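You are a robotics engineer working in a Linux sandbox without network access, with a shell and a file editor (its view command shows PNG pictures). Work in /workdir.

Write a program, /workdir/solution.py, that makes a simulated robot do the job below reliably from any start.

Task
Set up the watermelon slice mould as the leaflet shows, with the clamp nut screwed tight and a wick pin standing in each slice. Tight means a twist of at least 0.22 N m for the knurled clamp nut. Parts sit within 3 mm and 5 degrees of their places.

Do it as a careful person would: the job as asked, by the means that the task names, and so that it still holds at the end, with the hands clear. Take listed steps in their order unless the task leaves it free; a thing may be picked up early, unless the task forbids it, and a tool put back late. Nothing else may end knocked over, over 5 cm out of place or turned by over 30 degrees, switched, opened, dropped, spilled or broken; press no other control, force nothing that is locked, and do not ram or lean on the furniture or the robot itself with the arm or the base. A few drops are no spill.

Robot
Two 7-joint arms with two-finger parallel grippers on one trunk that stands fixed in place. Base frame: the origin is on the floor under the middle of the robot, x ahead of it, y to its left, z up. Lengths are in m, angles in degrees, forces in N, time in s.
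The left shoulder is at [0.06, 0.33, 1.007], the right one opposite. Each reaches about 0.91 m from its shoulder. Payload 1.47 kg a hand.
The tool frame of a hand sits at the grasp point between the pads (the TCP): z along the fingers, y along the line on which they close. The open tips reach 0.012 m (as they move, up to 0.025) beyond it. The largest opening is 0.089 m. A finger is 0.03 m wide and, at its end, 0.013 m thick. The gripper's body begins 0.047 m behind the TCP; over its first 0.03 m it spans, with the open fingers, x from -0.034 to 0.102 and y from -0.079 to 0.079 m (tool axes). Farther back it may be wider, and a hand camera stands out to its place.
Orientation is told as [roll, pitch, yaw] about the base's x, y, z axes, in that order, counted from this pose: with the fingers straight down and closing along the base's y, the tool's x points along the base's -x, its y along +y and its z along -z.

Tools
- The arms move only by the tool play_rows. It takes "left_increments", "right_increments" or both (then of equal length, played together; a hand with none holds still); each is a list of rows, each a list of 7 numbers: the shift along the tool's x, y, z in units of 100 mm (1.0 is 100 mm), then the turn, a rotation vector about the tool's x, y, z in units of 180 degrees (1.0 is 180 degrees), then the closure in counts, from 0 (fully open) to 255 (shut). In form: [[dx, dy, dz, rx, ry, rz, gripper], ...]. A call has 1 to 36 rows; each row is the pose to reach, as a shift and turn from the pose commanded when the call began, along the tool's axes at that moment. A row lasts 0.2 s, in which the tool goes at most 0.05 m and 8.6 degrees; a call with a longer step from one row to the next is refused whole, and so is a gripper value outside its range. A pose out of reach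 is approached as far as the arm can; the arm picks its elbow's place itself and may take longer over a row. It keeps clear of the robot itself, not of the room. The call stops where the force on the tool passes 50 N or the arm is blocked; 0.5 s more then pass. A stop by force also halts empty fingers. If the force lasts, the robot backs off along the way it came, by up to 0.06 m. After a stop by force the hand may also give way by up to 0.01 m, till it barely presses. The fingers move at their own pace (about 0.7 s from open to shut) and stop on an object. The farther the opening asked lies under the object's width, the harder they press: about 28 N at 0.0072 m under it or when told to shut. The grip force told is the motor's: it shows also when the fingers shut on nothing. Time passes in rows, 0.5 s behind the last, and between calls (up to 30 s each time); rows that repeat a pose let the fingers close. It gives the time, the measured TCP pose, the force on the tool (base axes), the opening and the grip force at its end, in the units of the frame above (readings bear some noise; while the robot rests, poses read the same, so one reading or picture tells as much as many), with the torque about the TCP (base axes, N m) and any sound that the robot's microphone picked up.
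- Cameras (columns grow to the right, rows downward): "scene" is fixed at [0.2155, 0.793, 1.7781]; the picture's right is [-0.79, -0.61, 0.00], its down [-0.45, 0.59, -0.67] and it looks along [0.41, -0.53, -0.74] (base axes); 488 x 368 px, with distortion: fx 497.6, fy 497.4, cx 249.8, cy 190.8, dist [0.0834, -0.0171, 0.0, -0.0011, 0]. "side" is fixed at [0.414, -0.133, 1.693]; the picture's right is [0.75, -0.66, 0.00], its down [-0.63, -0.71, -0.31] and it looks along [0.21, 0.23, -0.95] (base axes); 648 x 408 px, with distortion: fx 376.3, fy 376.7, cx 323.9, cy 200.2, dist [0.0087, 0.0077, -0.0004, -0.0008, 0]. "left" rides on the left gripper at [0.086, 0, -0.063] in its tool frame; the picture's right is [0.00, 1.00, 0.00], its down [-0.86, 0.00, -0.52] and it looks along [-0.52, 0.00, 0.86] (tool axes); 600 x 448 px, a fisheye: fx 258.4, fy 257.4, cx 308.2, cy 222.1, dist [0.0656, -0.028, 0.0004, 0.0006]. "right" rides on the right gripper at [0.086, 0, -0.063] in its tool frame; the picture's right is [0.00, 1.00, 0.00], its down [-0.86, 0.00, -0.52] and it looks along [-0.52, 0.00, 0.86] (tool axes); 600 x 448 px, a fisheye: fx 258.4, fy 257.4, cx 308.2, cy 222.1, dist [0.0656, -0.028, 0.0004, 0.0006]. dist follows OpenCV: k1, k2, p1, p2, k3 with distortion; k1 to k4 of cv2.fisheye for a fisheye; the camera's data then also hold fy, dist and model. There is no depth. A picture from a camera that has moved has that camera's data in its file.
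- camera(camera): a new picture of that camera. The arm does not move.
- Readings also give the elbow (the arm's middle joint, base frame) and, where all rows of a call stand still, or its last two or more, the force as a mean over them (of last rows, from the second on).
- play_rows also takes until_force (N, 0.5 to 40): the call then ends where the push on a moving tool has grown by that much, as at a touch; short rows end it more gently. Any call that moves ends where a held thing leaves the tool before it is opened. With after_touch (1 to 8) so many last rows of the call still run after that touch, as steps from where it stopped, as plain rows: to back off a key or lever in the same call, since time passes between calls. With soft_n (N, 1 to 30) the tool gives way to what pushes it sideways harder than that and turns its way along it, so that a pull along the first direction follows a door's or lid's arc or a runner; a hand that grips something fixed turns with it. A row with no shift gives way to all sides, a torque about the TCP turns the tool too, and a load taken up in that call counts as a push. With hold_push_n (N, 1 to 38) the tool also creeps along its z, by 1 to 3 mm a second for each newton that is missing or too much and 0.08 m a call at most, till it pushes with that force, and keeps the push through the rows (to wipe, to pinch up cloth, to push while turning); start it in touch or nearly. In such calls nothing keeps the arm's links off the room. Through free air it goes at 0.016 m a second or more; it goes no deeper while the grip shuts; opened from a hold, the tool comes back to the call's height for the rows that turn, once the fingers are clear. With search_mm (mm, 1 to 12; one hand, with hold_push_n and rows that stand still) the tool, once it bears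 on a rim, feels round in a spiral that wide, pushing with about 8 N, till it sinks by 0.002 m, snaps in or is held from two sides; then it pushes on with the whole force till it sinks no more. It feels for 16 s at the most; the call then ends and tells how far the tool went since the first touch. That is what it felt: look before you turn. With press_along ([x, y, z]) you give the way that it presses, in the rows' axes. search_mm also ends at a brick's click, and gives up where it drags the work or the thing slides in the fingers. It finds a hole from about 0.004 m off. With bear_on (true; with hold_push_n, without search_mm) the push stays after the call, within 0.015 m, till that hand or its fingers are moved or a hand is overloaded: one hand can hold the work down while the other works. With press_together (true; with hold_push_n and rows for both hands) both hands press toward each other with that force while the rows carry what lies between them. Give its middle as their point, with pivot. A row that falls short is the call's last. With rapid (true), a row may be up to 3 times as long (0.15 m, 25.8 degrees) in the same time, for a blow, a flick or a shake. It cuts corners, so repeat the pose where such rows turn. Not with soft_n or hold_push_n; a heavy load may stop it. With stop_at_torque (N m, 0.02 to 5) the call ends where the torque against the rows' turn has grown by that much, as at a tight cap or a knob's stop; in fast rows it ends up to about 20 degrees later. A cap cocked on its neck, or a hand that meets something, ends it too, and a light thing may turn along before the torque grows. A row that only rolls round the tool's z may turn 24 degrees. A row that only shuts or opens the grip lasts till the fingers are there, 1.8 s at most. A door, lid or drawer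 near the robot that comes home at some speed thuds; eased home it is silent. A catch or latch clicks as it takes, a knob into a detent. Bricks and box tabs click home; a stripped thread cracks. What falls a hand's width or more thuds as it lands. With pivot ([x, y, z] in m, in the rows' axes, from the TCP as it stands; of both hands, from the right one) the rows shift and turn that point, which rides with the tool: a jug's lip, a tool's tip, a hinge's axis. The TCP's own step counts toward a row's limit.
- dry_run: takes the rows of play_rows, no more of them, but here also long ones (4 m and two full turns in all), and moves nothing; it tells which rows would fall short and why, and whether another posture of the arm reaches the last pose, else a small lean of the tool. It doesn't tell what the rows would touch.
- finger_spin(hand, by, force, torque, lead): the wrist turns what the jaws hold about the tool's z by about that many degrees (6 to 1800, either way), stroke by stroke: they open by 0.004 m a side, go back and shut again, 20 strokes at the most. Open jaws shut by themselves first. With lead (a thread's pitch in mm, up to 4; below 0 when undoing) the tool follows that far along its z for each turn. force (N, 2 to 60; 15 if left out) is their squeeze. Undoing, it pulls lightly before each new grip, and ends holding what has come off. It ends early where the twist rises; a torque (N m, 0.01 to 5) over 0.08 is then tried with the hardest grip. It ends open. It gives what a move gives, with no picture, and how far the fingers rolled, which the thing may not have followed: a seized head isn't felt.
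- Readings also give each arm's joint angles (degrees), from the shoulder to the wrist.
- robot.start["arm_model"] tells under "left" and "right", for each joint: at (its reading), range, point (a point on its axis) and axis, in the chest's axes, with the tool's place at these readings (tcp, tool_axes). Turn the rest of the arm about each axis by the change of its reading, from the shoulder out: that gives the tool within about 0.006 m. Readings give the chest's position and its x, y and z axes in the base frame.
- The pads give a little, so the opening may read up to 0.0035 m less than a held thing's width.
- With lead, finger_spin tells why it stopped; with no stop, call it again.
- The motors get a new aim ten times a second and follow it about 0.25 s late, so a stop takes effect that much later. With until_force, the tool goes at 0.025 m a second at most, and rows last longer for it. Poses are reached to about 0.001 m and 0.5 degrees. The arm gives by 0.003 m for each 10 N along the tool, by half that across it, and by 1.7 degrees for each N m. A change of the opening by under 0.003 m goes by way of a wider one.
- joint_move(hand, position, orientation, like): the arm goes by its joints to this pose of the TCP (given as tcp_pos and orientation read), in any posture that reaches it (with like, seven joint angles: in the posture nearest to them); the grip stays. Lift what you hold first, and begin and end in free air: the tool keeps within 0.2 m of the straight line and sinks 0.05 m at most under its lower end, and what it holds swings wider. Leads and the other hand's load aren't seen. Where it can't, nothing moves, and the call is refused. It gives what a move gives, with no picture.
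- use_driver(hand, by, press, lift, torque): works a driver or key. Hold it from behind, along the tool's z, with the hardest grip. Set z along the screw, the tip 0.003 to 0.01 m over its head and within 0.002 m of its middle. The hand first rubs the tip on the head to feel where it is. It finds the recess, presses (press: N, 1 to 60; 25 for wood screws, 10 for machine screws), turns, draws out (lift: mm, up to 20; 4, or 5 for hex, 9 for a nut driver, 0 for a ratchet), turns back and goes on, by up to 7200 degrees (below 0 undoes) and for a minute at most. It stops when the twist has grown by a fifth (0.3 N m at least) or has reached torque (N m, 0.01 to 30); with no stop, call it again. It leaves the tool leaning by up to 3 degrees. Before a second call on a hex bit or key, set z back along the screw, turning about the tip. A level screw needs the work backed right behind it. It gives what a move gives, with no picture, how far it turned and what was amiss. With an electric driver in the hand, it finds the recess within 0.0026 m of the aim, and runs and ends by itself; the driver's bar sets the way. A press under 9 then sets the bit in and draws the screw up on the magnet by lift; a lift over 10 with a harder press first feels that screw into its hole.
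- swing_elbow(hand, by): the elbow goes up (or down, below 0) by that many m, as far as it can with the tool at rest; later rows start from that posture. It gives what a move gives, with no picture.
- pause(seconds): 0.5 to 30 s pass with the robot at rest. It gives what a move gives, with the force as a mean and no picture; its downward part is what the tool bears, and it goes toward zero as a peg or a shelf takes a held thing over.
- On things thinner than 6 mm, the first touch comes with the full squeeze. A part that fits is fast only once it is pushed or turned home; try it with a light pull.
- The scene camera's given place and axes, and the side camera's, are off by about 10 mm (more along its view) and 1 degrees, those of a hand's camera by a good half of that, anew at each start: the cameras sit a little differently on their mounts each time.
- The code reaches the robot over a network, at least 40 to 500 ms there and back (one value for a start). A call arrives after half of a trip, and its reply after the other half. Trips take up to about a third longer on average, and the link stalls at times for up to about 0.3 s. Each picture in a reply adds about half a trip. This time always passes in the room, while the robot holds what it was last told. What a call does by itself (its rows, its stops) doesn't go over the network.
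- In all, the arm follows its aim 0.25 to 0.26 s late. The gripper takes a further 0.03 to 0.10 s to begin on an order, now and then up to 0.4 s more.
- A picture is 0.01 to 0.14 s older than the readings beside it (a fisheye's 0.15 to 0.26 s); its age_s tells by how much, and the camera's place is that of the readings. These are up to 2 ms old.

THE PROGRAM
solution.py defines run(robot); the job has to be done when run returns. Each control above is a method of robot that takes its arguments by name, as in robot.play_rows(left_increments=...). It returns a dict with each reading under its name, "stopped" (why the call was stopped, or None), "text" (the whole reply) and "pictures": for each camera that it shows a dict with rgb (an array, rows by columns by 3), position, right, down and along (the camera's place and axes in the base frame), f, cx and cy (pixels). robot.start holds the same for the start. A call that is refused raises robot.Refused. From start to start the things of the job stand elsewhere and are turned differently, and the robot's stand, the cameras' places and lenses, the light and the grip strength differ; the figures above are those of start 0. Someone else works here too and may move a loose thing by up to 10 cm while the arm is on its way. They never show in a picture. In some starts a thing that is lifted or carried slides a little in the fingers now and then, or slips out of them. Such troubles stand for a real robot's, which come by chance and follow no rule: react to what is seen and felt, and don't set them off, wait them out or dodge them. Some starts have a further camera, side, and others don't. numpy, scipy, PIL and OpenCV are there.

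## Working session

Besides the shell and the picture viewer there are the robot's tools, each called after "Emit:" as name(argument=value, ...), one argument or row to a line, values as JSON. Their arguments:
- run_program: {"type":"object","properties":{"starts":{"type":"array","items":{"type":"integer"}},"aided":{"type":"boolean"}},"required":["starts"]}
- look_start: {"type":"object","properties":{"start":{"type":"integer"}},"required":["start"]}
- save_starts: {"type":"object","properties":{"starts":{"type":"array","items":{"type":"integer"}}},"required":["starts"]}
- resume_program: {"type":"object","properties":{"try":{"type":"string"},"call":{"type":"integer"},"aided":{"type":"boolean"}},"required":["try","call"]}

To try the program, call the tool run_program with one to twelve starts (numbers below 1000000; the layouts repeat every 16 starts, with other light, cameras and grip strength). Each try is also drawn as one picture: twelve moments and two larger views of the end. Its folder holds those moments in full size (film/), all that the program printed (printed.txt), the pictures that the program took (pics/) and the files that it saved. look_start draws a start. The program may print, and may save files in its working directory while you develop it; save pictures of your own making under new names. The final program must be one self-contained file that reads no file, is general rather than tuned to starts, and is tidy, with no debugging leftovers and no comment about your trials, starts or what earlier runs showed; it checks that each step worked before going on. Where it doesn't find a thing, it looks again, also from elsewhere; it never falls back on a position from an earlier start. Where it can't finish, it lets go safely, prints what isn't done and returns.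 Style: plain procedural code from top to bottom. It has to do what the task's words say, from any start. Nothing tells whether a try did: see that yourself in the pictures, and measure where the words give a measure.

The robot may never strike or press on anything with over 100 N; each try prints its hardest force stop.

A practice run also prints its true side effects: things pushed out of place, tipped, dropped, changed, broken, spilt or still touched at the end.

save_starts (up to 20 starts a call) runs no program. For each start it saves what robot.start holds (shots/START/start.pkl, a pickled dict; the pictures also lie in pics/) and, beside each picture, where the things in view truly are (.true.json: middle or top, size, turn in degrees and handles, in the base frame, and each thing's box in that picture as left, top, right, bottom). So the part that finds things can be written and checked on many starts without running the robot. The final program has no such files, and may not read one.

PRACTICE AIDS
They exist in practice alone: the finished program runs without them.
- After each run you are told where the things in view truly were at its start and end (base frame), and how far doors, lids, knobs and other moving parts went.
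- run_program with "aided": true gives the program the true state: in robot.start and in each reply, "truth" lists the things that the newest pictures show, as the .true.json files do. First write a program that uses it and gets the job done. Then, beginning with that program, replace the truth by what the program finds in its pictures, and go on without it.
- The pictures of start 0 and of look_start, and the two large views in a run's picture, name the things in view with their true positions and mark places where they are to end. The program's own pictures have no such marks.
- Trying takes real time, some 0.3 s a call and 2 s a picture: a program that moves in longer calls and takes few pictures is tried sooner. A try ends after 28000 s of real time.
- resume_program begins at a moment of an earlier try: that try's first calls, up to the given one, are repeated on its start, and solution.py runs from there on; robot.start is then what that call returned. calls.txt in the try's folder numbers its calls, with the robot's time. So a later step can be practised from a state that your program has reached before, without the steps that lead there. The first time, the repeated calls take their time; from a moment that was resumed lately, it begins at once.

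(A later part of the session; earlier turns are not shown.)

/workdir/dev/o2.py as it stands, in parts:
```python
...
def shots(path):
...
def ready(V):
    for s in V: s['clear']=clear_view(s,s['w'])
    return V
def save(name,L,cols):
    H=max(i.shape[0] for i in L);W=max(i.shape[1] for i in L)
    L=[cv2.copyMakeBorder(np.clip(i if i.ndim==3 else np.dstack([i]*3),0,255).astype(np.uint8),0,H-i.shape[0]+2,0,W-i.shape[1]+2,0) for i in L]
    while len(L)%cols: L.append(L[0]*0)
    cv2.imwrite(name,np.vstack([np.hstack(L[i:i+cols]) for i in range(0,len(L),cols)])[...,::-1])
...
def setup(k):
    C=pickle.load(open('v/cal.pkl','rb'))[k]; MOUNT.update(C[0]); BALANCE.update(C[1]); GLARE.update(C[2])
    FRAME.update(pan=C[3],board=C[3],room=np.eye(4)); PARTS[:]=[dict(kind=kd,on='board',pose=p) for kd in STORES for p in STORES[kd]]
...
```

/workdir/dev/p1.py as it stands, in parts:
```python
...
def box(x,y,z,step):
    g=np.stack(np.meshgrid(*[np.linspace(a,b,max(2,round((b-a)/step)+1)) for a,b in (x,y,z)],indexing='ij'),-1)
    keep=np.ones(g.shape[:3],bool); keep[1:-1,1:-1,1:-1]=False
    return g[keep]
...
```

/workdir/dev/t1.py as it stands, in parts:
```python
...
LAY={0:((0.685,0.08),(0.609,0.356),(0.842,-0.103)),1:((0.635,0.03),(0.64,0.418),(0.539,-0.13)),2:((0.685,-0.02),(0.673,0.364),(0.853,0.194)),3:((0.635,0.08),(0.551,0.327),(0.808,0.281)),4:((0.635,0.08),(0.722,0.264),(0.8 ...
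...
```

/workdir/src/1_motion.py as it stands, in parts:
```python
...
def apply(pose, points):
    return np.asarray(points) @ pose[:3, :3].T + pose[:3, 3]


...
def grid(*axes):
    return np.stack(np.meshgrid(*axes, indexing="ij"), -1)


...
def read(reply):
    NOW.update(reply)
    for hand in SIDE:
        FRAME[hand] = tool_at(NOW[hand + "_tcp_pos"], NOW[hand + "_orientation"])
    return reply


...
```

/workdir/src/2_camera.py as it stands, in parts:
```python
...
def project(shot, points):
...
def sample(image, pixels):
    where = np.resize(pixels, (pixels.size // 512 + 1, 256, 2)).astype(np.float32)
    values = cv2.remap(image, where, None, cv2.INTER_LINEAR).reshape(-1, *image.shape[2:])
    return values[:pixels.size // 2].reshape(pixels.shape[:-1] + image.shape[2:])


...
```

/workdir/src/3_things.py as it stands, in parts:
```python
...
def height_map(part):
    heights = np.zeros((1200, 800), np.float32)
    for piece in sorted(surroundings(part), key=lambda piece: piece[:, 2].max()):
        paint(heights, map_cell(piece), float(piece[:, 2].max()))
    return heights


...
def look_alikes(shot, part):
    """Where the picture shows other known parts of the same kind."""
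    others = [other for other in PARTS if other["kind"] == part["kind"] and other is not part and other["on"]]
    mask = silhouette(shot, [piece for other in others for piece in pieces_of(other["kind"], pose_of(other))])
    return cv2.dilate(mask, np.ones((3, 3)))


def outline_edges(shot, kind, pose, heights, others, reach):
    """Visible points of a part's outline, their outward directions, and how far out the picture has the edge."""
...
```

View /workdir/start0/pics/000_side.png

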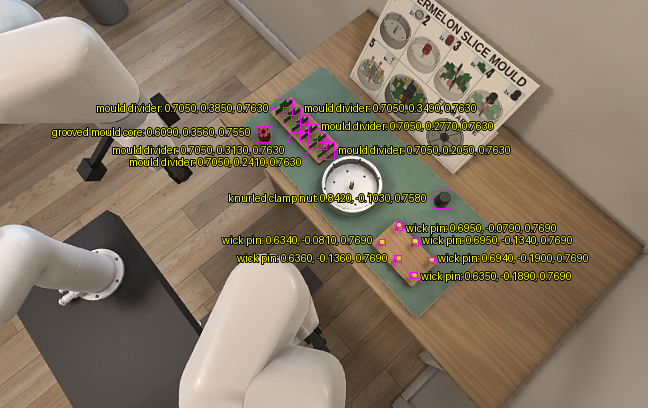

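```bash
cd /workdir; python3 -c "
import json
d=json.load(open('shots/0/pics/000_side.true.json'))
for t in (d if isinstance(d,list) else d.get('things',d)): print(t)
" | cut -c1-330 | head -20; cat dev/base1.py; cat dev/m1.py | head -70
cat > /tmp/b.py <<'E'
exec(open('dev/o2.py').read())
k=208; setup(k); V=ready(shots(f'runs/015_start{k}/log.pkl'))
print([(i,s['tag'],s['hand'][0]) for i,s in enumerate(V)])
E
python3 /tmp/b.py
```

```text
{'name': 'grooved mould core', 'centre': [0.609, 0.356, 0.755], 'size': [0.034, 0.034, 0.032], 'yaw': 53.0, 'tilt': 0, 'foot_top_z': [0.739, 0.771], 'box': [257, 126, 271, 142]}
{'name': 'mould divider', 'centre': [0.705, 0.385, 0.763], 'size': [0.06, 0.002, 0.048], 'yaw': 0.0, 'tilt': 0, 'foot_top_z': [0.739, 0.787], 'box': [275, 99, 292, 115]}
{'name': 'mould divider', 'centre': [0.705, 0.349, 0.763], 'size': [0.06, 0.002, 0.048], 'yaw': 0.0, 'tilt': 0, 'foot_top_z': [0.739, 0.787], 'box': [283, 107, 300, 123]}
{'name': 'mould divider', 'centre': [0.705, 0.313, 0.763], 'size': [0.06, 0.002, 0.048], 'yaw': 0.0, 'tilt': 0, 'foot_top_z': [0.739, 0.787], 'box': [291, 115, 308, 132]}
{'name': 'mould divider', 'centre': [0.705, 0.277, 0.763], 'size': [0.06, 0.002, 0.048], 'yaw': 0.0, 'tilt': 0, 'foot_top_z': [0.739, 0.787], 'box': [300, 124, 317, 141]}
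{'name': 'mould divider', 'centre': [0.705, 0.241, 0.763], 'size': [0.06, 0.002, 0.048], 'yaw': 0.0, 'tilt': 0, 'foot_top_z': [0.739, 0.787], 'box': [308, 133, 326, 149]}
{'name': 'mould divider', 'centre': [0.705, 0.205, 0.763], 'size': [0.06, 0.002, 0.048], 'yaw': 0.0, 'tilt': 0, 'foot_top_z': [0.739, 0.787], 'box': [317, 142, 334, 159]}
{'name': 'wick pin', 'centre': [0.634, -0.081, 0.769], 'size': [0.012, 0.012, 0.06], 'yaw': 0.0, 'tilt': 2, 'foot_top_z': [0.739, 0.799], 'box': [379, 239, 385, 245]}
{'name': 'wick pin', 'centre': [0.636, -0.136, 0.769], 'size': [0.012, 0.012, 0.06], 'yaw': 0.0, 'tilt': 2, 'foot_top_z': [0.739, 0.799], 'box': [394, 255, 401, 262]}
{'name': 'wick pin', 'centre': [0.635, -0.189, 0.769], 'size': [0.012, 0.012, 0.06], 'yaw': 0.0, 'tilt': 2, 'foot_top_z': [0.739, 0.799], 'box': [410, 272, 417, 278]}
{'name': 'wick pin', 'centre': [0.695, -0.079, 0.769], 'size': [0.012, 0.012, 0.06], 'yaw': 0.0, 'tilt': 2, 'foot_top_z': [0.739, 0.799], 'box': [396, 222, 402, 230]}
{'name': 'wick pin', 'centre': [0.695, -0.134, 0.769], 'size': [0.012, 0.012, 0.06], 'yaw': 0.0, 'tilt': 2, 'foot_top_z': [0.739, 0.799], 'box': [411, 238, 418, 246]}
{'name': 'wick pin', 'centre': [0.694, -0.19, 0.769], 'size': [0.012, 0.012, 0.06], 'yaw': 0.0, 'tilt': 2, 'foot_top_z': [0.739, 0.799], 'box': [427, 257, 434, 263]}
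{'name': 'knurled clamp nut', 'centre': [0.842, -0.103, 0.758], 'size': [0.038, 0.038, 0.038], 'yaw': 138.0, 'tilt': 0, 'foot_top_z': [0.739, 0.777], 'box': [433, 191, 451, 208]}
import math, pickle, time
import numpy as np, cv2
from scipy.spatial.transform import Rotation as Rot
np.set_printoptions(precision=4,suppress=True,linewidth=200)
R0=np.diag([-1.,1.,-1.])
S={}
LOG=[]
AIM={}
SIDE={'left':1,'right':-1}
def ori(roll=0,pitch=0,yaw=0):
    return Rot.from_euler('xyz',[roll,pitch,yaw],degrees=True).as_matrix()@R0
def euler(R): return [float(a) for a in Rot.from_matrix(R@R0).as_euler('xyz',degrees=True)]
def pose(h):
    r=S['r']; return np.array(r[h+'_tcp_pos']),ori(*r[h+'_orientation'])
def note(r,tag=''):
    S['r']={**S['r'],**r}
    LOG.append((tag,{k:v for k,v in r.items()}))
    return r
def init(robot):
    S['robot']=robot; S['r']=dict(robot.start); S['g']={'left':0,'right':0}
    LOG.append(('start',dict(robot.start)))
    for h in SIDE: AIM[h]=pose(h)
def extra(r):
    return [l for l in r['text'].split('\n') if not l.startswith(('left_','right_','time','chest','left joints','right joints'))]
def move(h,p=None,R=None,g=None,step=0.04,astep=8,hold=0,tag='',**kw):
    p0,Ra=AIM[h]
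    p=p0 if p is None else np.array(p,float); R=Ra if R is None else R
    if g is not None: S['g'][h]=g
    d=Ra.T@(p-p0); w=Rot.from_matrix(Ra.T@R).as_rotvec()
    n=max(1,math.ceil(max(np.linalg.norm(d)/step,np.degrees(np.linalg.norm(w))/astep)))
    rows=[list(d*10*k/n)+list(w/np.pi*k/n)+[S['g'][h]] for k in list(range(1,n+1))+[n]*hold]
    rows=[[float(x) for x in r] for r in rows]
    r=note(S['robot'].play_rows(**{h+'_increments':rows},**kw),tag or 'move')
    AIM[h]=pose(h) if (r['stopped'] or 'reach' in r['text'] or 'hold_push_n' in kw) else (p,R)
    return r
def jmove(h,p,R):
    sg=SIDE[h]; ph=math.degrees(math.atan2(p[1]-0.33*sg,p[0]-0.06))
    psi=euler(R)[2]; rel=(sg*(psi-ph))%360
    like=[-sg*ph,35,0,85,0,55,rel-180]
    r=note(S['robot'].joint_move(hand=h,position=[float(x) for x in p],orientation=euler(R),like=like),'jmove')
    AIM[h]=(np.array(p,float),R)
    return r
def pause(t=0.5,tag='pause'):
    return note(S['robot'].pause(seconds=t),tag)
def err(h):
    q,Q=pose(h); p,R=AIM[h]; return np.round((q-p)*1000,1),np.round(np.degrees(Rot.from_matrix(Q@R.T).as_rotvec()),2)
def show(h,s=''):
    r=S['r']; print(s,'t',r['time'],r[h+'_tcp_pos'],*err(h),'F',r[h+'_contact_force'],'M',r[h+'_moment'],'w',r[h+'_grip_width'],r[h+'_finger_force'],extra(r))
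def snap(c,tag=''):
    r=note(S['robot'].camera(camera=c),'snap '+tag)
    return r['pictures'][c]
def dump():
    pickle.dump(LOG,open('log.pkl','wb'))
import math, pickle
import numpy as np, cv2
from scipy.spatial.transform import Rotation as Rot
np.set_printoptions(precision=4,suppress=True,linewidth=200)
R0=np.diag([-1.,1.,-1.])
SIDE={'left':1,'right':-1}
S={}; LOG=[]; AIM={}; GRIP={}; ADRIFT=set(); NOW={}
def rot(a): return Rot.from_euler('xyz',a,degrees=True).as_matrix()@R0
def azimuth(h,p): return math.degrees(math.atan2(p[1]-0.33*SIDE[h],p[0]-0.06))
def unwrap(h,p,a):
    az=azimuth(h,p); return np.array([a[0],a[1],az+(a[2]-az)%360],float)
def measured(h):
    p=np.array(NOW[h+'_tcp_pos']); return p,unwrap(h,p,NOW[h+'_orientation'])
def stretch(h,p,a):
    w=np.array(p)-0.2468*rot(a)[:,2]-[0.06,0.33*SIDE[h],1.007]
    return math.hypot(math.hypot(w[0],w[1])-0.076,w[2])
def within_reach(h,p,a): return p-max(0,stretch(h,p,a)-0.647)*flat(azimuth(h,p)),a
def note(r,tag=''):
    NOW.update(r); LOG.append((tag,dict(r))); return r
def init(robot):
    S['robot']=robot; note(robot.start,'start')
    for h in SIDE:
        AIM[h]=measured(h); GRIP[h]=counts(NOW[h+'_grip_width'])
def counts(w): return float(np.clip(255*(1-w/0.0887),0,255))
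def extra(r):
    return [l for l in r['text'].split('\n') if not l.startswith(('left_','right_','time','chest','left joints','right joints'))]
def move(h,*way,width=None,step=0.04,settle=0,tag='move',**kw):
    if width is not None: GRIP[h]=counts(width)
    p0,a0=AIM[h]; poses=[]
    for p,a in way:
        p=np.array(p,float); a=a0 if a is None else unwrap(h,p,a)
        n=max(1,math.ceil(max(np.linalg.norm(p-p0)/step,np.abs(a-a0).sum()/8.4)-1e-6))
        poses+=[within_reach(h,p0+(p-p0)*k/n,a0+(a-a0)*k/n) for k in range(1,n)]+[(p,a)]; p0,a0=p,a
    poses+=[(p0,a0)]*(settle if poses else max(1,settle))
    while poses:
        p0,a0=AIM[h]; Ra=rot(a0); n=0
        while n<min(36,len(poses)) and np.abs(poses[n][1]-a0).sum()<170: n+=1
        rows=[[float(x) for x in (*(Ra.T@(p-p0)*10),*(Rot.from_matrix(Ra.T@rot(a)).as_rotvec()/np.pi),GRIP[h])] for p,a in poses[:n]]
        r=note(S['robot'].play_rows(**{h+'_increments':rows},**kw),tag)
        if r['stopped'] or 'reach' in r['text'] or 'hold_push_n' in kw:
            q,b=measured(h); end,turn=poses[n-1]; d=end-p0
            if 'on the row' in r['text'] and d@d>1e-8 and len(way)==1:
                k=(q-p0)@d/(d@d); AIM[h]=(p0+k*d,a0+k*(turn-a0))
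            else: AIM[h]=(q,b); ADRIFT.update(SIDE); print('!! stop',tag,extra(r),r['stopped'])
            break
        AIM[h]=poses[n-1]; poses=poses[n:]
    return r
def jmove(h,p,a):
    sg=SIDE[h]; az=azimuth(h,p); a=unwrap(h,p,a)
    like=[-sg*az,35,0,85,0,55,sg*(a[2]-az-180)]
    r=note(S['robot'].joint_move(hand=h,position=[float(x) for x in p],orientation=[float(a[0]),float(a[1]),float((a[2]+180)%360-180)],like=[float(x) for x in like]),'jmove')
    AIM[h]=(np.array(p,float),a); ADRIFT.discard(h); return r
def pause(t=0.5): return note(S['robot'].pause(seconds=t),'pause')
def show(h,s=''):
    q,b=measured(h); p,a=AIM[h]
    print(s,'t',NOW['time'],q,b.round(1),'err',((q-p)*1000).round(1),'F',NOW[h+'_contact_force'],'M',NOW[h+'_moment'],'w',NOW[h+'_grip_width'],NOW[h+'_finger_force'],extra(S['last']) if 0 else extra(NOW))
def snap(c,tag=''):
    r=S['robot'].camera(camera=c); t=NOW['text']; note(r,'snap '+tag); NOW['text']=t
    return r['pictures'][c]
def dump(): pickle.dump(LOG,open('log.pkl','wb'))
def truth(name): return [t for t in NOW['truth'] if name in t['name']]
def near(name,p):
    T=truth(name); return min(T,key=lambda t:np.linalg.norm(np.array(t['centre'])[:2]-np.array(p)[:2])) if T else None
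def tshow(name,h):
    p,a=measured(h); R=rot(a); t=near(name,p)
    if t: print('    truth',name,t['centre'],'yaw',t['yaw'],'tilt',t['tilt'],'in tool',(R.T@(np.array(t['centre'])-p)*1000).round(1))
UP=np.array([0,0,1.])
[(0, 'snap survey', 'l'), (1, 'snap cal', 'r'), (2, 'snap cal', 'r'), (3, 'snap cal', 'r'), (4, 'snap cal', 'r'), (5, 'snap cal', 'r'), (6, 'snap cal', 'l'), (7, 'snap cal', 'l'), (8, 'snap cal', 'l'), (9, 'snap cal', 'l'), (10, 'snap cal', 'l'), (11, 'snap core pre', 'l'), (12, 'snap core lift', 'l'), (13, 'snap core hover', 'l'), (14, 'snap core left', 'l'), (15, 'snap divider pre', 'l'), (16, 'snap divider lift', 'l'), (17, 'snap divider hover', 'l'), (18, 'snap divider left', 'l'), (19, 'snap divider pre', 'l'), (20, 'snap divider lift', 'l'), (21, 'snap divider hover', 'l'), (22, 'snap divider blocked', 'l'), (23, 'snap divider left', 'l'), (24, 'snap divider pre', 'l'), (25, 'snap divider lift', 'l'), (26, 'snap divider hover', 'l'), (27, 'snap divider left', 'l'), (28, 'snap divider pre', 'l'), (29, 'snap divider lift', 'l'), (30, 'snap divider hover', 'l'), (31, 'snap divider left', 'l'), (32, 'snap divider pre', 'l'), (33, 'snap divider lift', 'l'), (34, 'snap divider hover', 'l'), (35, 'snap divider left', 'l'), (36, 'snap divider pre', 'l'), (37, 'snap divider lift', 'l'), (38, 'snap divider hover', 'l'), (39, 'snap divider left', 'l'), (40, 'snap nut pre', 'r'), (41, 'snap nut lift', 'r'), (42, 'snap nut hover', 'r'), (43, 'snap nut left', 'r'), (44, 'snap nut tight', 'l'), (45, 'snap pin pre', 'l'), (46, 'snap pin lift', 'l'), (47, 'snap pin hover', 'l'), (48, 'snap pin left', 'l'), (49, 'snap pin pre', 'l'), (50, 'snap pin lift', 'l'), (51, 'snap pin hover', 'l'), (52, 'snap pin left', 'l'), (53, 'snap pin pre', 'r'), (54, 'snap pin lift',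 'r'), (55, 'snap pin hover', 'r'), (56, 'snap pin left', 'r'), (57, 'snap pin pre', 'r'), (58, 'snap pin lift', 'r'), (59, 'snap pin hover', 'r'), (60, 'snap pin blocked', 'r'), (61, 'snap pin left', 'r'), (62, 'snap pin pre', 'r'), (63, 'snap pin lift', 'r'), (64, 'snap pin hover', 'r'), (65, 'snap pin blocked', 'r'), (66, 'snap pin left', 'r'), (67, 'snap pin pre', 'r'), (68, 'snap pin lift', 'r'), (69, 'snap pin hover', 'r'), (70, 'snap pin blocked', 'r'), (71, 'snap pin left', 'r')]
```

```bash
cd /workdir; cat > /tmp/b.py <<'E'
exec(open('dev/o2.py').read())
k=208; setup(k); V=ready(shots(f'runs/015_start{k}/log.pkl'))
def rect(s,xr,yr,z,res=0.00033):
    P=grid(np.arange(xr[1],xr[0],-res),np.arange(yr[1],yr[0],-res),[z])[:,:,0]
    im=np.clip(sample(s['rgb'],project(s,apply(FRAME['board'],P))),0,255).astype(np.uint8).copy()
    for x in np.arange(math.ceil(xr[0]*100),xr[1]*100)/100:
        v=int((xr[1]-x)/res); cv2.line(im,(0,v),(6,v),(255,255,0)); 
        if round(x*100)%2==0: cv2.putText(im,'%d'%round(x*1000),(8,v+3),0,0.3,(255,255,0))
    for y in np.arange(math.ceil(yr[0]*100),yr[1]*100)/100:
        u=int((yr[1]-y)/res); cv2.line(im,(u,0),(u,6),(255,255,0)); 
        if round(y*100)%2==0: cv2.putText(im,'%d'%round(y*1000),(u-8,16),0,0.3,(255,255,0))
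    return im
L=[rect(V[36],(-0.04,0.08),(0.09,0.34),0.018),rect(V[15],(-0.04,0.08),(0.09,0.34),0.018),rect(V[67],(-0.08,0.04),(-0.34,-0.09),0.014),rect(V[53],(-0.08,0.04),(-0.34,-0.09),0.014)]
save('v/a.png',L,2)
E
python3 /tmp/b.py
```

```text
(no output)
```

View /workdir/v/a.png

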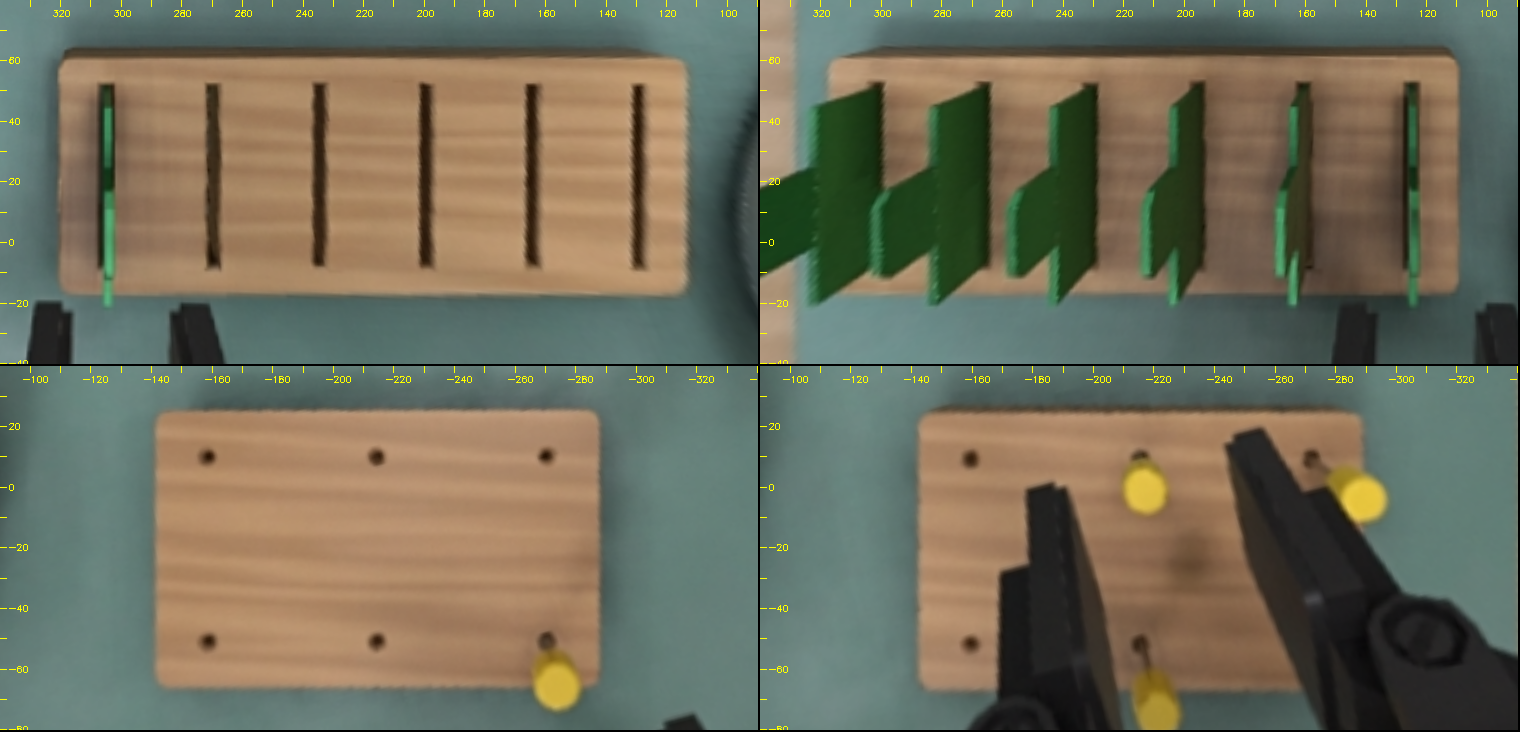

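```bash
cd /workdir; cat > /tmp/b.py <<'E'
exec(open('dev/o2.py').read())
def shape(x):
    return [box((0.02-x[0],0.02+x[0]),(0.215-x[1],0.215+x[1]),(0,x[2])),box((-0.02-x[3],-0.02+x[3]),(-0.215-x[4],-0.215+x[4]),(0,x[5]))]
for k in (200,203,206,208,209):
    setup(k); V=ready(shots(f'runs/015_start{k}/log.pkl')[:11]); B=dict(kind='board')
    x=np.array([0.04,0.105,0.015,0.045,0.072,0.016])
    for it,reach in enumerate((5,3,2)):
        SHAPES['board']=shape(x); H=height_map(B); E=[]
        for s in V:
            P,N,e=outline_edges(s,'board',FRAME['board'],H,look_alikes(s,B),reach); ok=np.isfinite(e); P,N,e=P[ok],N[ok],e[ok]
            loc=apply(inverse(FRAME['board']),P); r=loc[:,1]>0
            c=np.where(r[:,None],[0.02,0.215,0],[-0.02,-0.215,0]); u=(loc-c)/np.where(r[:,None],x[:3],x[3:])
            E.append((s,r,c,u,N,project(s,P)+e[:,None]*N))
        def f(x): return np.concatenate([((project(s,apply(FRAME['board'],c+u*np.where(r[:,None],x[:3],x[3:])))-px)*N).sum(1) for s,r,c,u,N,px in E])
        x=least_squares(f,x,loss='cauchy',f_scale=0.7,x_scale=1e-3).x
    print(k,x*1000,np.median(np.abs(f(x))))
E
python3 /tmp/b.py
```

```text
200 [ 39.6841 105.266   14.7678  44.6302  71.2016  19.1227] 0.20865891905863648
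203 [ 39.8123 105.1977  14.3254  44.429   70.9114  19.8983] 0.21154576288990043
206 [ 40.0088 105.4574  13.9386  44.8657  71.1364  18.966 ] 0.2112986101753559
208 [ 39.6003 105.267   14.6611  44.5565  71.2993  18.9428] 0.21708285670147176
209 [ 39.8279 105.3613  14.1407  44.7736  71.202   18.5684] 0.38450927097288545
```

```bash
cd /workdir; for d in runs/014* runs/015*; do echo "== $d: $(grep -c "^\(core\|divider\|nut\|pin\) {" $d/printed.txt) plans"; grep '!!' $d/printed.txt | cut -c1-260 | head -6; done; grep "^\(core\|divider\|nut\|pin\) {" runs/015_start208/printed.txt | sed 's/np.float64//g; s/np.int64//g' | cut -c1-200
```

```text
== runs/014_start16: 3 plans
!! stop move ['stopped in row 8 (left hand): the held thing left the tool; the commanded pose is now the measured one'] stopped in row 8 (left hand): the held thing left the tool; the commanded pose is now the measured one
!! TROUBLE divider [-0.3846 -0.0593 -0.2827] [-27.0446  36.1214  40.1518] {'name': 'mould divider', 'centre': [0.685, 0.037, 0.778], 'size': [0.06, 0.002, 0.048], 'yaw': -90.0, 'tilt': 0, 'foot_top_z': [0.754, 0.802]} stopped in row 8 (left hand): the held thi
== runs/014_start17: 1 plans
!! stop travel ['stops so far: 2, the hardest at 56 N', 'stopped in row 3 (right hand): the force on the tool passed its limit at 56 N (the readings are from after the stop); the commanded pose is now the measured one'] stopped in row 3 (right hand): the force
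!! blocked 0.03120156871203672
!! blocked 0.04320156871203673
!! blocked 0.010701568712036647
!! blocked 0.04310156871203663
!! blocked 0.03130156871203671
== runs/014_start27: 10 plans
!! blocked 0.0317913978322617
!! blocked 0.02869996055113999
!! blocked 0.029200000000000004
!! blocked 0.030999771251511987
!! TROUBLE pin [-1.5597  5.8193 -0.5672] [-1.3329  5.3861 -1.0184] {'name': 'wick pin', 'centre': [0.758, 0.126, 0.791], 'size': [0.012, 0.012, 0.06], 'yaw': -15.0, 'tilt': 2, 'foot_top_z': [0.761, 0.821]} None
!! blocked 0.009126267165604052
== runs/015_start200: 2 plans
!! moved 0.07300000000000001
!! blocked 0.027628984585882477
!! blocked 0.03052898458588249
!! blocked 0.03062898458588248
!! blocked 0.03062898458588248
!! blocked 0.03052898458588249
== runs/015_start201: 3 plans
!! blocked 0.029500505345493977
!! blocked 0.0069005053454940235
!! blocked 0.03170050534549396
!! blocked 0.031800505345493946
!! blocked 0.03160050534549397
!! blocked 0.027500505345493975
== runs/015_start202: 4 plans
!! blocked 0.031099337781048564
!! blocked 0.03229933778104854
!! blocked 0.025589708863707483
!! blocked 0.01948970886370749
!! blocked 0.01168970886370746
!! blocked 0.028389708863707508
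== runs/015_start203: 1 plans
!! blocked 0.027329331467320528
!! blocked 0.026429331467320516
!! blocked 0.02912933146732044
!! blocked 0.01932933146732052
!! blocked 0.031129331467320442
!! blocked 0.04332933146732054
== runs/015_start204: 3 plans
!! blocked 0.030205466816244808
!! blocked 0.02880546681624485
!! blocked 0.03150546681624489
!! blocked 0.031605466816244876
!! blocked 0.031605466816244876
!! blocked 0.025105466816244815
== runs/015_start205: 1 plans
!! blocked 0.05228205526813967
!! blocked 0.05218205526813968
!! blocked 0.052782055268139616
!! blocked 0.05258205526813964
!! blocked 0.05258205526813964
!! blocked 0.05238205526813966
== runs/015_start206: 2 plans
!! blocked 0.029900000000000038
!! blocked 0.03090000000000004
!! blocked 0.030200000000000005
!! blocked 0.03180000000000005
!! blocked 0.03180000000000005
!! blocked 0.03190000000000004
== runs/015_start207: 1 plans
!! blocked 0.010697976598591175
!! blocked 0.028197976598591246
!! blocked 0.027897976598591168
!! blocked 0.021797976598591173
!! blocked 0.031397976598591226
!! blocked 0.04329797659859125
== runs/015_start208: 14 plans
!! blocked 0.02900444095367327
!! blocked 0.007818572319366446
!! blocked 0.008505564501601781
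!! blocked 0.008319276990813362
== runs/015_start209: 2 plans
!! moved 0.03733630940518895
!! blocked 0.027913808278093755
!! blocked 0.031013808278093746
!! blocked 0.0284138082780937
!! blocked 0.031113808278093735
!! blocked 0.031113808278093735
== runs/015_start210: 0 plans
== runs/015_start211: 1 plans
!! stop move ['left hand out of reach, approached as far as the arm can: row 7 (row 7: the arm is stretched; short by 0.006 m and 0.0 degrees)', 'stops so far: 1'] None
!! TROUBLE core [ 6.0678 13.5004 43.9984] [ -84.7216 -219.582    27.4425] {'name': 'grooved mould core', 'centre': [0.566, 0.315, 0.755], 'size': [0.034, 0.034, 0.032], 'yaw': 75.0, 'tilt': 0, 'foot_top_z': [0.739, 0.771]} None
!! stop move ['left hand out of reach, approached as far as the arm can: row 1 (row 1: the arm is stretched; short by 0.019 m and 0.0 degrees)', 'stops so far: 1'] None
!! stop move ['left hand out of reach, approached as far as the arm can: row 2 (row 2: the arm is stretched; short by 0.004 m and 0.0 degrees)', 'stops so far: 1'] None
!! stop move ['left hand out of reach, approached as far as the arm can: row 2 (row 2: the arm is stretched; short by 0.003 m and 0.0 degrees)', 'stops so far: 1'] None
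!! blocked 0.017530033923869204
core {'cost': (1.4061317550285224), 'hand': 'left', 'tilt': 10, 'grip': array([0.   , 0.   , 0.015]), 'pick': (203.0), 'place': (179.9179414197607), 'clear': ((0.0105), (0.015))}
divider {'cost': (5.909588147281237), 'hand': 'left', 'tilt': 3, 'grip': array([0.   , 0.   , 0.015]), 'pick': (180), 'place': (449.7760541549789), 'clear': ((0.0072), (0.0089))}
divider {'cost': (5.564355464787357), 'hand': 'left', 'tilt': 10, 'grip': array([0.   , 0.   , 0.015]), 'pick': (180), 'place': (509.8900007527754), 'clear': ((0.0055), (0.0079))}
divider {'cost': (6.636888871668791), 'hand': 'left', 'tilt': 3, 'grip': array([0.   , 0.   , 0.015]), 'pick': (180), 'place': (209.88704707274036), 'clear': ((0.0072), (0.0089))}
divider {'cost': (5.39107459746632), 'hand': 'left', 'tilt': 3, 'grip': array([0.   , 0.   , 0.015]), 'pick': (180), 'place': (89.79545073275203), 'clear': ((0.0072), (0.0091))}
divider {'cost': (4.821827305023715), 'hand': 'left', 'tilt': 3, 'grip': array([0.   , 0.   , 0.015]), 'pick': (180), 'place': (209.8684204083856), 'clear': ((0.0072), (0.0091))}
divider {'cost': (3.4068786435389082), 'hand': 'left', 'tilt': 3, 'grip': array([0.   , 0.   , 0.015]), 'pick': (180), 'place': (149.74445141784307), 'clear': ((0.0072), (0.0091))}
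nut {'cost': (5.659167941303768), 'hand': 'right', 'tilt': 31, 'grip': array([0.   , 0.   , 0.017]), 'pick': (195), 'place': (239.76766306800502), 'clear': ((0.0154), (0.0077))}
pin {'cost': (16.091279490927036), 'hand': 'left', 'tilt': 17, 'grip': array([-0.004,  0.   ,  0.019]), 'pick': (150), 'place': (210.62503458096523), 'clear': ((0.015), (0.0023))}
pin {'cost': (13.21894766243215), 'hand': 'left', 'tilt': 10, 'grip': array([0.004, 0.   , 0.019]), 'pick': (150), 'place': (150.89578473584672), 'clear': ((0.0189), (0.0022))}
pin {'cost': (17.895272728524954), 'hand': 'right', 'tilt': 24, 'grip': array([-0.008,  0.   ,  0.019]), 'pick': (195), 'place': (210.55103149526497), 'clear': ((0.0191), (0.0022))}
pin {'cost': (12.978202740226989), 'hand': 'right', 'tilt': 10, 'grip': array([0.004, 0.   , 0.019]), 'pick': (195), 'place': (210.79919963805938), 'clear': ((0.0191), (0.0022))}
pin {'cost': (18.97535783310308), 'hand': 'right', 'tilt': 31, 'grip': array([-0.008,  0.   ,  0.019]), 'pick': (195), 'place': (225.86456942479333), 'clear': ((0.0259), (0.0021))}
pin {'cost': (12.769305752163529), 'hand': 'right', 'tilt': 10, 'grip': array([0.004, 0.   , 0.019]), 'pick': (195), 'place': (210.7583270548555), 'clear': ((0.0318), (0.0022))}
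```

```bash
cd /workdir; python3 - <<'E'
import pickle,glob,json
import numpy as np
exec(open('dev/t1.py').read().split('def f')[0].split('\n',2)[2])
for k in sorted(int(p.split('/')[1]) for p in glob.glob('shots/*')):
    if k>19 and k not in range(100,111): continue
    s=pickle.load(open(f'shots/{k}/start.pkl','rb'))
    print(k,LAY[k%16][0],s['left_tcp_pos'],s['right_tcp_pos'],s['right_elbow'],s['left_orientation'][2],s['right_orientation'][2],list(s['pictures']) [3:])
E
grep -h "^cal\|^travel" runs/015_start201/printed.txt | head -2 | cut -c1-200; cat runs/015_start201/calls.txt | head -8 | cut -c1-250
```

```text
0 (0.685, 0.08) [0.3838, 0.2585, 1.0961] [0.3841, -0.0769, 1.0776] [0.0501, -0.3462, 1.3043] 0.0 0.0 ['side']
1 (0.635, 0.03) [0.4099, 0.215, 1.0708] [0.294, -0.5078, 1.0036] [-0.0347, -0.2309, 1.2761] 0.0 0.0 ['side']
2 (0.685, -0.02) [0.3499, 0.6064, 1.0517] [0.4144, -0.2064, 1.0402] [0.0749, -0.4663, 1.2717] 0.0 0.0 ['side']
3 (0.635, 0.08) [0.3825, 0.2601, 1.0644] [0.3798, -0.095, 1.0941] [0.045, -0.3582, 1.3036] 0.0 0.0 ['side']
4 (0.635, 0.08) [0.3174, 0.6369, 1.0346] [0.4436, -0.1318, 1.046] [0.0775, -0.3485, 1.3025] 0.0 0.0 ['side']
5 (0.635, 0.03) [0.4602, 0.2635, 1.056] [0.2865, -0.5172, 0.9881] [-0.0297, -0.2333, 1.2753] 0.0 0.0 ['side']
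6 (0.635, 0.03) [0.3405, 0.6162, 0.9972] [0.442, -0.1374, 1.065] [0.0963, -0.3833, 1.3007] 0.0 0.0 ['side']
7 (0.635, 0.08) [0.4667, 0.339, 0.9887] [0.4719, -0.1368, 1.0407] [0.0851, -0.3187, 1.3015] 0.0 0.0 ['side']
8 (0.635, 0.08) [0.4589, 0.2733, 0.9973] [0.379, -0.0987, 1.0612] [0.0459, -0.3651, 1.3004] 0.0 0.0 ['side']
9 (0.635, 0.08) [0.4096, 0.2959, 1.0337] [0.4459, -0.1232, 1.0199] [0.0769, -0.3363, 1.3065] 0.0 0.0 ['side']
10 (0.635, -0.07) [0.4887, 0.0948, 1.0171] [0.3971, -0.2374, 1.0874] [0.059, -0.4877, 1.2589] 0.0 0.0 ['side']
11 (0.735, 0.08) [0.3186, 0.6359, 1.0698] [0.3778, -0.1036, 1.0861] [0.0426, -0.3683, 1.3023] 0.0 0.0 ['side']
12 (0.635, 0.08) [0.4043, 0.2249, 1.0957] [0.434, -0.16, 1.0188] [0.092, -0.4133, 1.2941] 0.0 0.0 ['side']
13 (0.635, 0.13) [0.3749, 0.271, 1.0885] [0.4565, -0.076, 0.9995] [0.1008, -0.3021, 1.2992] 0.1 0.0 ['side']
14 (0.635, 0.13) [0.391, 0.2475, 1.0902] [0.3863, -0.0644, 1.066] [0.0534, -0.3324, 1.304] 0.0 0.0 ['side']
15 (0.685, 0.13) [0.3259, 0.6295, 1.0876] [0.3808, -0.0908, 1.0622] [0.0441, -0.3539, 1.3034] 0.0 0.0 ['side']
16 (0.685, 0.08) [0.3895, 0.2502, 1.0951] [0.4424, -0.1365, 1.0289] [0.0743, -0.3525, 1.305] 0.0 0.0 ['side']
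17 (0.635, 0.03) [0.3851, 0.2568, 1.0962] [0.2938, -0.5078, 1.0792] [0.0395, -0.1727, 1.2572] 0.0 0.0 ['side']
18 (0.685, -0.02) [0.4196, 0.1948, 1.0744] [0.4145, -0.206, 1.0406] [0.0777, -0.4668, 1.2715] 0.0 0.0 ['side']
19 (0.635, 0.08) [0.5034, 0.3357, 0.986] [0.4492, -0.1114, 1.0214] [0.0798, -0.3204, 1.3022] 0.0 0.0 ['side']
100 (0.635, 0.08) [0.5505, 0.3238, 1.0048] [0.444, -0.1301, 1.0619] [0.0771, -0.3459, 1.3052] 0.1 0.0 ['side']
101 (0.635, 0.03) [0.3365, 0.6198, 0.9887] [0.4332, -0.1632, 0.9977] [0.0918, -0.4144, 1.2911] 0.0 0.0 ['side']
102 (0.635, 0.03) [0.3404, 0.616, 1.0076] [0.3766, -0.1073, 1.0909] [0.0414, -0.368, 1.3007] 0.0 0.0 ['side']
103 (0.635, 0.08) [0.3863, 0.2545, 1.0801] [0.4482, -0.1149, 0.9884] [0.0801, -0.3212, 1.3055] 0.0 0.0 ['side']
104 (0.635, 0.08) [0.4667, 0.2146, 0.9989] [0.4437, -0.1315, 1.0542] [0.0762, -0.347, 1.3037] 0.0 0.0 ['side']
105 (0.635, 0.08) [0.4604, 0.2707, 1.0169] [0.443, -0.1341, 0.9975] [0.0777, -0.3451, 1.3046] 0.0 0.0 ['side']
106 (0.635, -0.07) [0.4835, 0.6251, 0.9913] [0.4674, -0.2453, 1.0147] [0.1076, -0.4731, 1.264] 0.0 0.0 ['side']
107 (0.735, 0.08) [0.3184, 0.6358, 1.0234] [0.4423, -0.1364, 1.008] [0.0783, -0.3518, 1.3034] 0.0 0.0 ['side']
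108 (0.635, 0.08) [0.4084, 0.2175, 1.0529] [0.3777, -0.1033, 1.0899] [0.0485, -0.3683, 1.3042] 0.0 0.0 ['side']
109 (0.635, 0.13) [0.3701, 0.278, 1.0963] [0.5231, -0.0751, 1.0455] [0.157, -0.2999, 1.2856] 0.0 0.0 ['side']
110 (0.635, 0.13) [0.5064, 0.4099, 1.0663] [0.3775, -0.1037, 1.0811] [0.0418, -0.3656, 1.3011] 0.0 0.0 ['side']
cal t 17.4 [0.6075 0.1115 0.8786] [ -4.   12.3 129.2] err [ 0.3 -1.5  0.2] F [0.0, 0.2, -0.5] M [-0.01, -0.01, -0.02] w 0.0887 0.1 ['stops so far: 1']
cal t 21.4 [0.5516 0.1433 0.9467] [ -0.2  11.7 215.1] err [ 0.5 -0.4  0.6] F [-1.1, -0.4, -0.2] M [0.01, 0.03, -0.01] w 0.0887 0.0 ['stops so far: 1']
1 1.1 s play_rows
2 2.4 s play_rows
3 5.9 s joint_move
4 9.8 s joint_move
5 10.8 s play_rows
6 10.9 s camera
7 13.6 s play_rows
8 17.4 s play_rows
```

```bash
cd /workdir; cat dev/e11.py; cut -c1-210 runs/017_start208/printed.txt | head -60; grep -A1 "^down\|truth pin" runs/015_start208/printed.txt | grep "truth pin" | cut -c1-120 | head -40
```

```text
def run(robot):
    init(robot); h='left'; GRIP[h]=255.
    def st(s):
        pause(0.6); t=near('pin',[0.709,0.1216]); q,b=measured(h)
        print(s,q,b.round(1),NOW[h+'_contact_force'],NOW[h+'_grip_width'],t['centre'],t['tilt'],t['yaw'],t['foot_top_z'])
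    snap(h); st('start'); p,a=AIM[h]
    for d in (0.002,0.005,0.008):
        move(h,(p-d*UP,a),step=0.002,settle=1); st('press %g'%d)
    move(h,(p+0.0005*UP,a),step=0.002,settle=1); st('back')
    move(h,(p+0.004*UP,a),step=0.002,settle=1); st('pull')
    move(h,(p,a),step=0.002,settle=1); st('down')
    for dx,dy in((0,0),(0.001,0),(0.001,0.001),(0,0.001),(0.002,0.001),(0.002,0.002)):
        move(h,(p+[dx,dy,0],a),step=0.002,settle=1); st('held %g %g'%(dx,dy))
        move(h,width=0.017); st('  open'); pause(3); snap(h); st('  later')
        move(h,width=0.0); st('  shut')
    dump()
start [0.7076 0.1206 0.8183] [  0.   17.1 210.5] [1.0, 0.5, 2.6] 0.0121 [0.708, 0.121, 0.774] 2 61.0 [0.744, 0.804]
press 0.002 [0.7078 0.1204 0.8183] [  0.   17.1 210.5] [-0.3, -0.5, 5.4] 0.0121 [0.709, 0.121, 0.774] 2 61.0 [0.744, 0.804]
press 0.005 [0.7087 0.121  0.8181] [  0.2  17.2 210.5] [-0.5, 0.4, 8.4] 0.0121 [0.709, 0.121, 0.774] 1 61.0 [0.744, 0.804]
press 0.008 [0.7093 0.1208 0.8182] [  0.2  17.4 210.6] [-1.2, 0.8, 12.0] 0.0121 [0.71, 0.121, 0.774] 1 61.0 [0.744, 0.804]
back [0.7078 0.1212 0.818 ] [  0.   17.  210.5] [0.2, 0.3, 1.0] 0.0121 [0.708, 0.121, 0.774] 1 61.0 [0.744, 0.804]
pull [0.7079 0.1213 0.8213] [  0.   17.  210.5] [-0.7, 0.5, -0.6] 0.0121 [0.708, 0.122, 0.777] 1 61.0 [0.747, 0.807]
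down [0.7079 0.121  0.818 ] [  0.   17.1 210.5] [0.6, -0.3, 1.5] 0.0121 [0.708, 0.121, 0.774] 1 61.0 [0.744, 0.804]
held 0 0 [0.7079 0.121  0.818 ] [  0.   17.1 210.5] [0.7, -0.3, 2.5] 0.0121 [0.708, 0.121, 0.774] 1 61.0 [0.744, 0.804]
  open [0.7079 0.1211 0.817 ] [  0.   17.1 210.5] [0.6, -0.1, -0.3] 0.0169 [0.708, 0.122, 0.774] 1 61.0 [0.744, 0.804]
  later [0.7079 0.1211 0.817 ] [  0.   17.1 210.5] [-0.2, 0.1, 0.6] 0.0169 [0.708, 0.122, 0.774] 1 61.0 [0.744, 0.804]
  shut [0.7079 0.1211 0.817 ] [  0.   17.1 210.5] [0.2, 0.5, -0.1] 0.0123 [0.708, 0.121, 0.774] 1 61.0 [0.744, 0.804]
held 0.001 0 [0.7085 0.1214 0.8172] [  0.   17.  210.5] [-1.1, -0.1, -0.1] 0.0123 [0.709, 0.122, 0.774] 1 61.0 [0.744, 0.804]
  open [0.7085 0.1214 0.8172] [  0.   17.  210.5] [-0.2, 0.1, 0.1] 0.017 [0.709, 0.123, 0.774] 3 61.0 [0.744, 0.804]
  later [0.7085 0.1215 0.8172] [  0.   17.  210.5] [-0.1, 0.4, -0.2] 0.017 [0.709, 0.123, 0.774] 3 60.0 [0.744, 0.804]
  shut [0.7085 0.1214 0.8172] [  0.   17.  210.5] [0.2, 0.2, 0.2] 0.0122 [0.709, 0.122, 0.774] 0 60.0 [0.744, 0.804]
held 0.001 0.001 [0.7087 0.122  0.8171] [  0.1  16.9 210.5] [0.1, -0.8, -0.1] 0.0122 [0.709, 0.122, 0.774] 0 60.0 [0.744, 0.804]
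  open [0.7087 0.122  0.8171] [  0.1  16.9 210.5] [0.6, -0.1, 0.3] 0.0166 [0.708, 0.12, 0.774] 4 62.0 [0.744, 0.804]
  later [0.7087 0.122  0.8171] [  0.1  16.9 210.5] [0.0, -0.5, -1.0] 0.0166 [0.708, 0.12, 0.774] 4 62.0 [0.744, 0.804]
  shut [0.7087 0.122  0.8171] [  0.1  16.9 210.5] [-0.1, -0.7, 0.2] 0.012 [0.708, 0.121, 0.774] 3 63.0 [0.744, 0.804]
held 0 0.001 [0.7082 0.122  0.8172] [  0.2  17.  210.5] [0.0, -0.9, 0.0] 0.012 [0.707, 0.121, 0.774] 4 63.0 [0.744, 0.805]
  open [0.7082 0.1221 0.8172] [  0.2  17.  210.5] [0.1, -0.5, 0.4] 0.0169 [0.707, 0.121, 0.774] 6 63.0 [0.743, 0.805]
  later [0.7083 0.1221 0.8172] [  0.2  17.  210.5] [-0.5, -0.9, 0.0] 0.0169 [0.707, 0.121, 0.774] 6 63.0 [0.743, 0.805]
  shut [0.7083 0.1221 0.8172] [  0.2  17.  210.5] [-0.4, 0.0, -0.4] 0.0123 [0.707, 0.121, 0.774] 5 63.0 [0.743, 0.805]
held 0.002 0.001 [0.7095 0.1218 0.8172] [  0.   16.8 210.5] [-1.1, 0.2, -0.1] 0.0123 [0.707, 0.12, 0.774] 5 63.0 [0.743, 0.805]
  open [0.7095 0.1218 0.8173] [  0.1  16.8 210.5] [-0.6, 0.1, 0.6] 0.0165 [0.707, 0.12, 0.774] 6 63.0 [0.743, 0.805]
  later [0.7095 0.1219 0.8173] [  0.1  16.8 210.5] [-1.5, 0.1, -0.9] 0.0165 [0.707, 0.12, 0.774] 6 63.0 [0.743, 0.805]
  shut [0.7095 0.1219 0.8172] [  0.1  16.8 210.5] [0.7, 0.6, 0.2] 0.0122 [0.707, 0.12, 0.774] 6 63.0 [0.743, 0.805]
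held 0.002 0.002 [0.7099 0.1226 0.8173] [  0.2  16.7 210.5] [-0.4, -1.4, 0.2] 0.0122 [0.707, 0.121, 0.774] 5 63.0 [0.743, 0.805]
  open [0.7098 0.123  0.8174] [  0.2  17.2 210.6] [0.3, -0.7, 0.4] 0.0167 [0.707, 0.121, 0.774] 6 63.0 [0.743, 0.805]
  later [0.7098 0.123  0.8174] [  0.2  17.2 210.6] [0.5, -0.1, 0.1] 0.0167 [0.707, 0.121, 0.774] 6 63.0 [0.743, 0.805]
  shut [0.7097 0.123  0.8174] [  0.2  17.2 210.6] [-0.8, 0.1, -0.1] 0.0121 [0.707, 0.121, 0.774] 5 63.0 [0.743, 0.805]
    truth pin [0.694, -0.079, 0.769] yaw 0.0 tilt 2 in tool [-13.1  -0.2  42.3]
    truth pin [0.694, -0.08, 0.841] yaw 0.0 tilt 3 in tool [-12.2   0.3  42.7]
    truth pin [0.708, 0.121, 0.792] yaw 60.0 tilt 3 in tool [-12.5   0.7  42.4]
    truth pin [0.708, 0.121, 0.774] yaw 61.0 tilt 2 in tool [-12.3   0.1  42.5]
    truth pin [0.706, 0.12, 0.774] yaw 61.0 tilt 6 in tool [-31.   -0.7  94. ]
    truth pin [0.635, -0.08, 0.769] yaw 0.0 tilt 1 in tool [-0.3  0.1 44. ]
    truth pin [0.635, -0.08, 0.842] yaw 0.0 tilt 1 in tool [-0.2  0.2 43.6]
    truth pin [0.659, 0.122, 0.792] yaw 1.0 tilt 1 in tool [-0.5 -0.1 43.8]
    truth pin [0.661, 0.12, 0.774] yaw 1.0 tilt 0 in tool [-0.3  0.2 43.9]
    truth pin [0.658, 0.123, 0.774] yaw 1.0 tilt 8 in tool [-13.2  -0.9  96.8]
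    truth pin [0.695, -0.134, 0.769] yaw 0.0 tilt 2 in tool [-18.2   0.1  41.4]
    truth pin [0.696, -0.134, 0.841] yaw 0.0 tilt 1 in tool [-18.    0.2  42.3]
    truth pin [0.734, 0.082, 0.792] yaw 15.0 tilt 1 in tool [-18.    0.9  42.1]
    truth pin [0.733, 0.081, 0.774] yaw 15.0 tilt 2 in tool [-18.4   0.3  41.4]
    truth pin [0.733, 0.082, 0.774] yaw 15.0 tilt 3 in tool [-40.8   0.5  91.1]
    truth pin [0.635, -0.134, 0.769] yaw 0.0 tilt 2 in tool [-1.4  0.6 43.8]
    truth pin [0.635, -0.134, 0.841] yaw 0.0 tilt 1 in tool [-0.1  0.6 44.2]
    truth pin [0.638, 0.082, 0.794] yaw 15.0 tilt 1 in tool [-0.5  1.  43.9]
    truth pin [0.638, 0.081, 0.783] yaw 15.0 tilt 2 in tool [-1.1  0.7 43.7]
    truth pin [0.637, 0.08, 0.774] yaw 15.0 tilt 2 in tool [-0.9  0.3 43.6]
    truth pin [0.638, 0.08, 0.774] yaw 15.0 tilt 4 in tool [-9.6  2.2 97.4]
    truth pin [0.694, -0.19, 0.769] yaw 0.0 tilt 2 in tool [-21.5   0.8  38.4]
    truth pin [0.694, -0.189, 0.84] yaw 0.0 tilt 2 in tool [-21.1   0.5  38.5]
    truth pin [0.71, 0.041, 0.792] yaw 30.0 tilt 3 in tool [-21.3  -0.3  39.1]
    truth pin [0.709, 0.039, 0.783] yaw 30.0 tilt 2 in tool [-22.1   0.1  38.7]
    truth pin [0.709, 0.038, 0.774] yaw 30.0 tilt 3 in tool [-21.2   0.2  38.8]
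    truth pin [0.707, 0.038, 0.774] yaw 30.0 tilt 6 in tool [-49.5  -0.1  84.1]
    truth pin [0.635, -0.189, 0.769] yaw -1.0 tilt 2 in tool [-0.2  0.4 42.7]
    truth pin [0.636, -0.188, 0.841] yaw -1.0 tilt 2 in tool [ 0.7  0.5 42.6]
    truth pin [0.662, 0.042, 0.791] yaw 15.0 tilt 2 in tool [ 0.8  0.5 43.2]
    truth pin [0.662, 0.04, 0.783] yaw 16.0 tilt 3 in tool [-0.6  0.4 43. ]
    truth pin [0.662, 0.039, 0.774] yaw 15.0 tilt 2 in tool [ 0.5  0.3 43.2]
    truth pin [0.663, 0.039, 0.774] yaw 15.0 tilt 5 in tool [-8.9  1.3 97.2]
```

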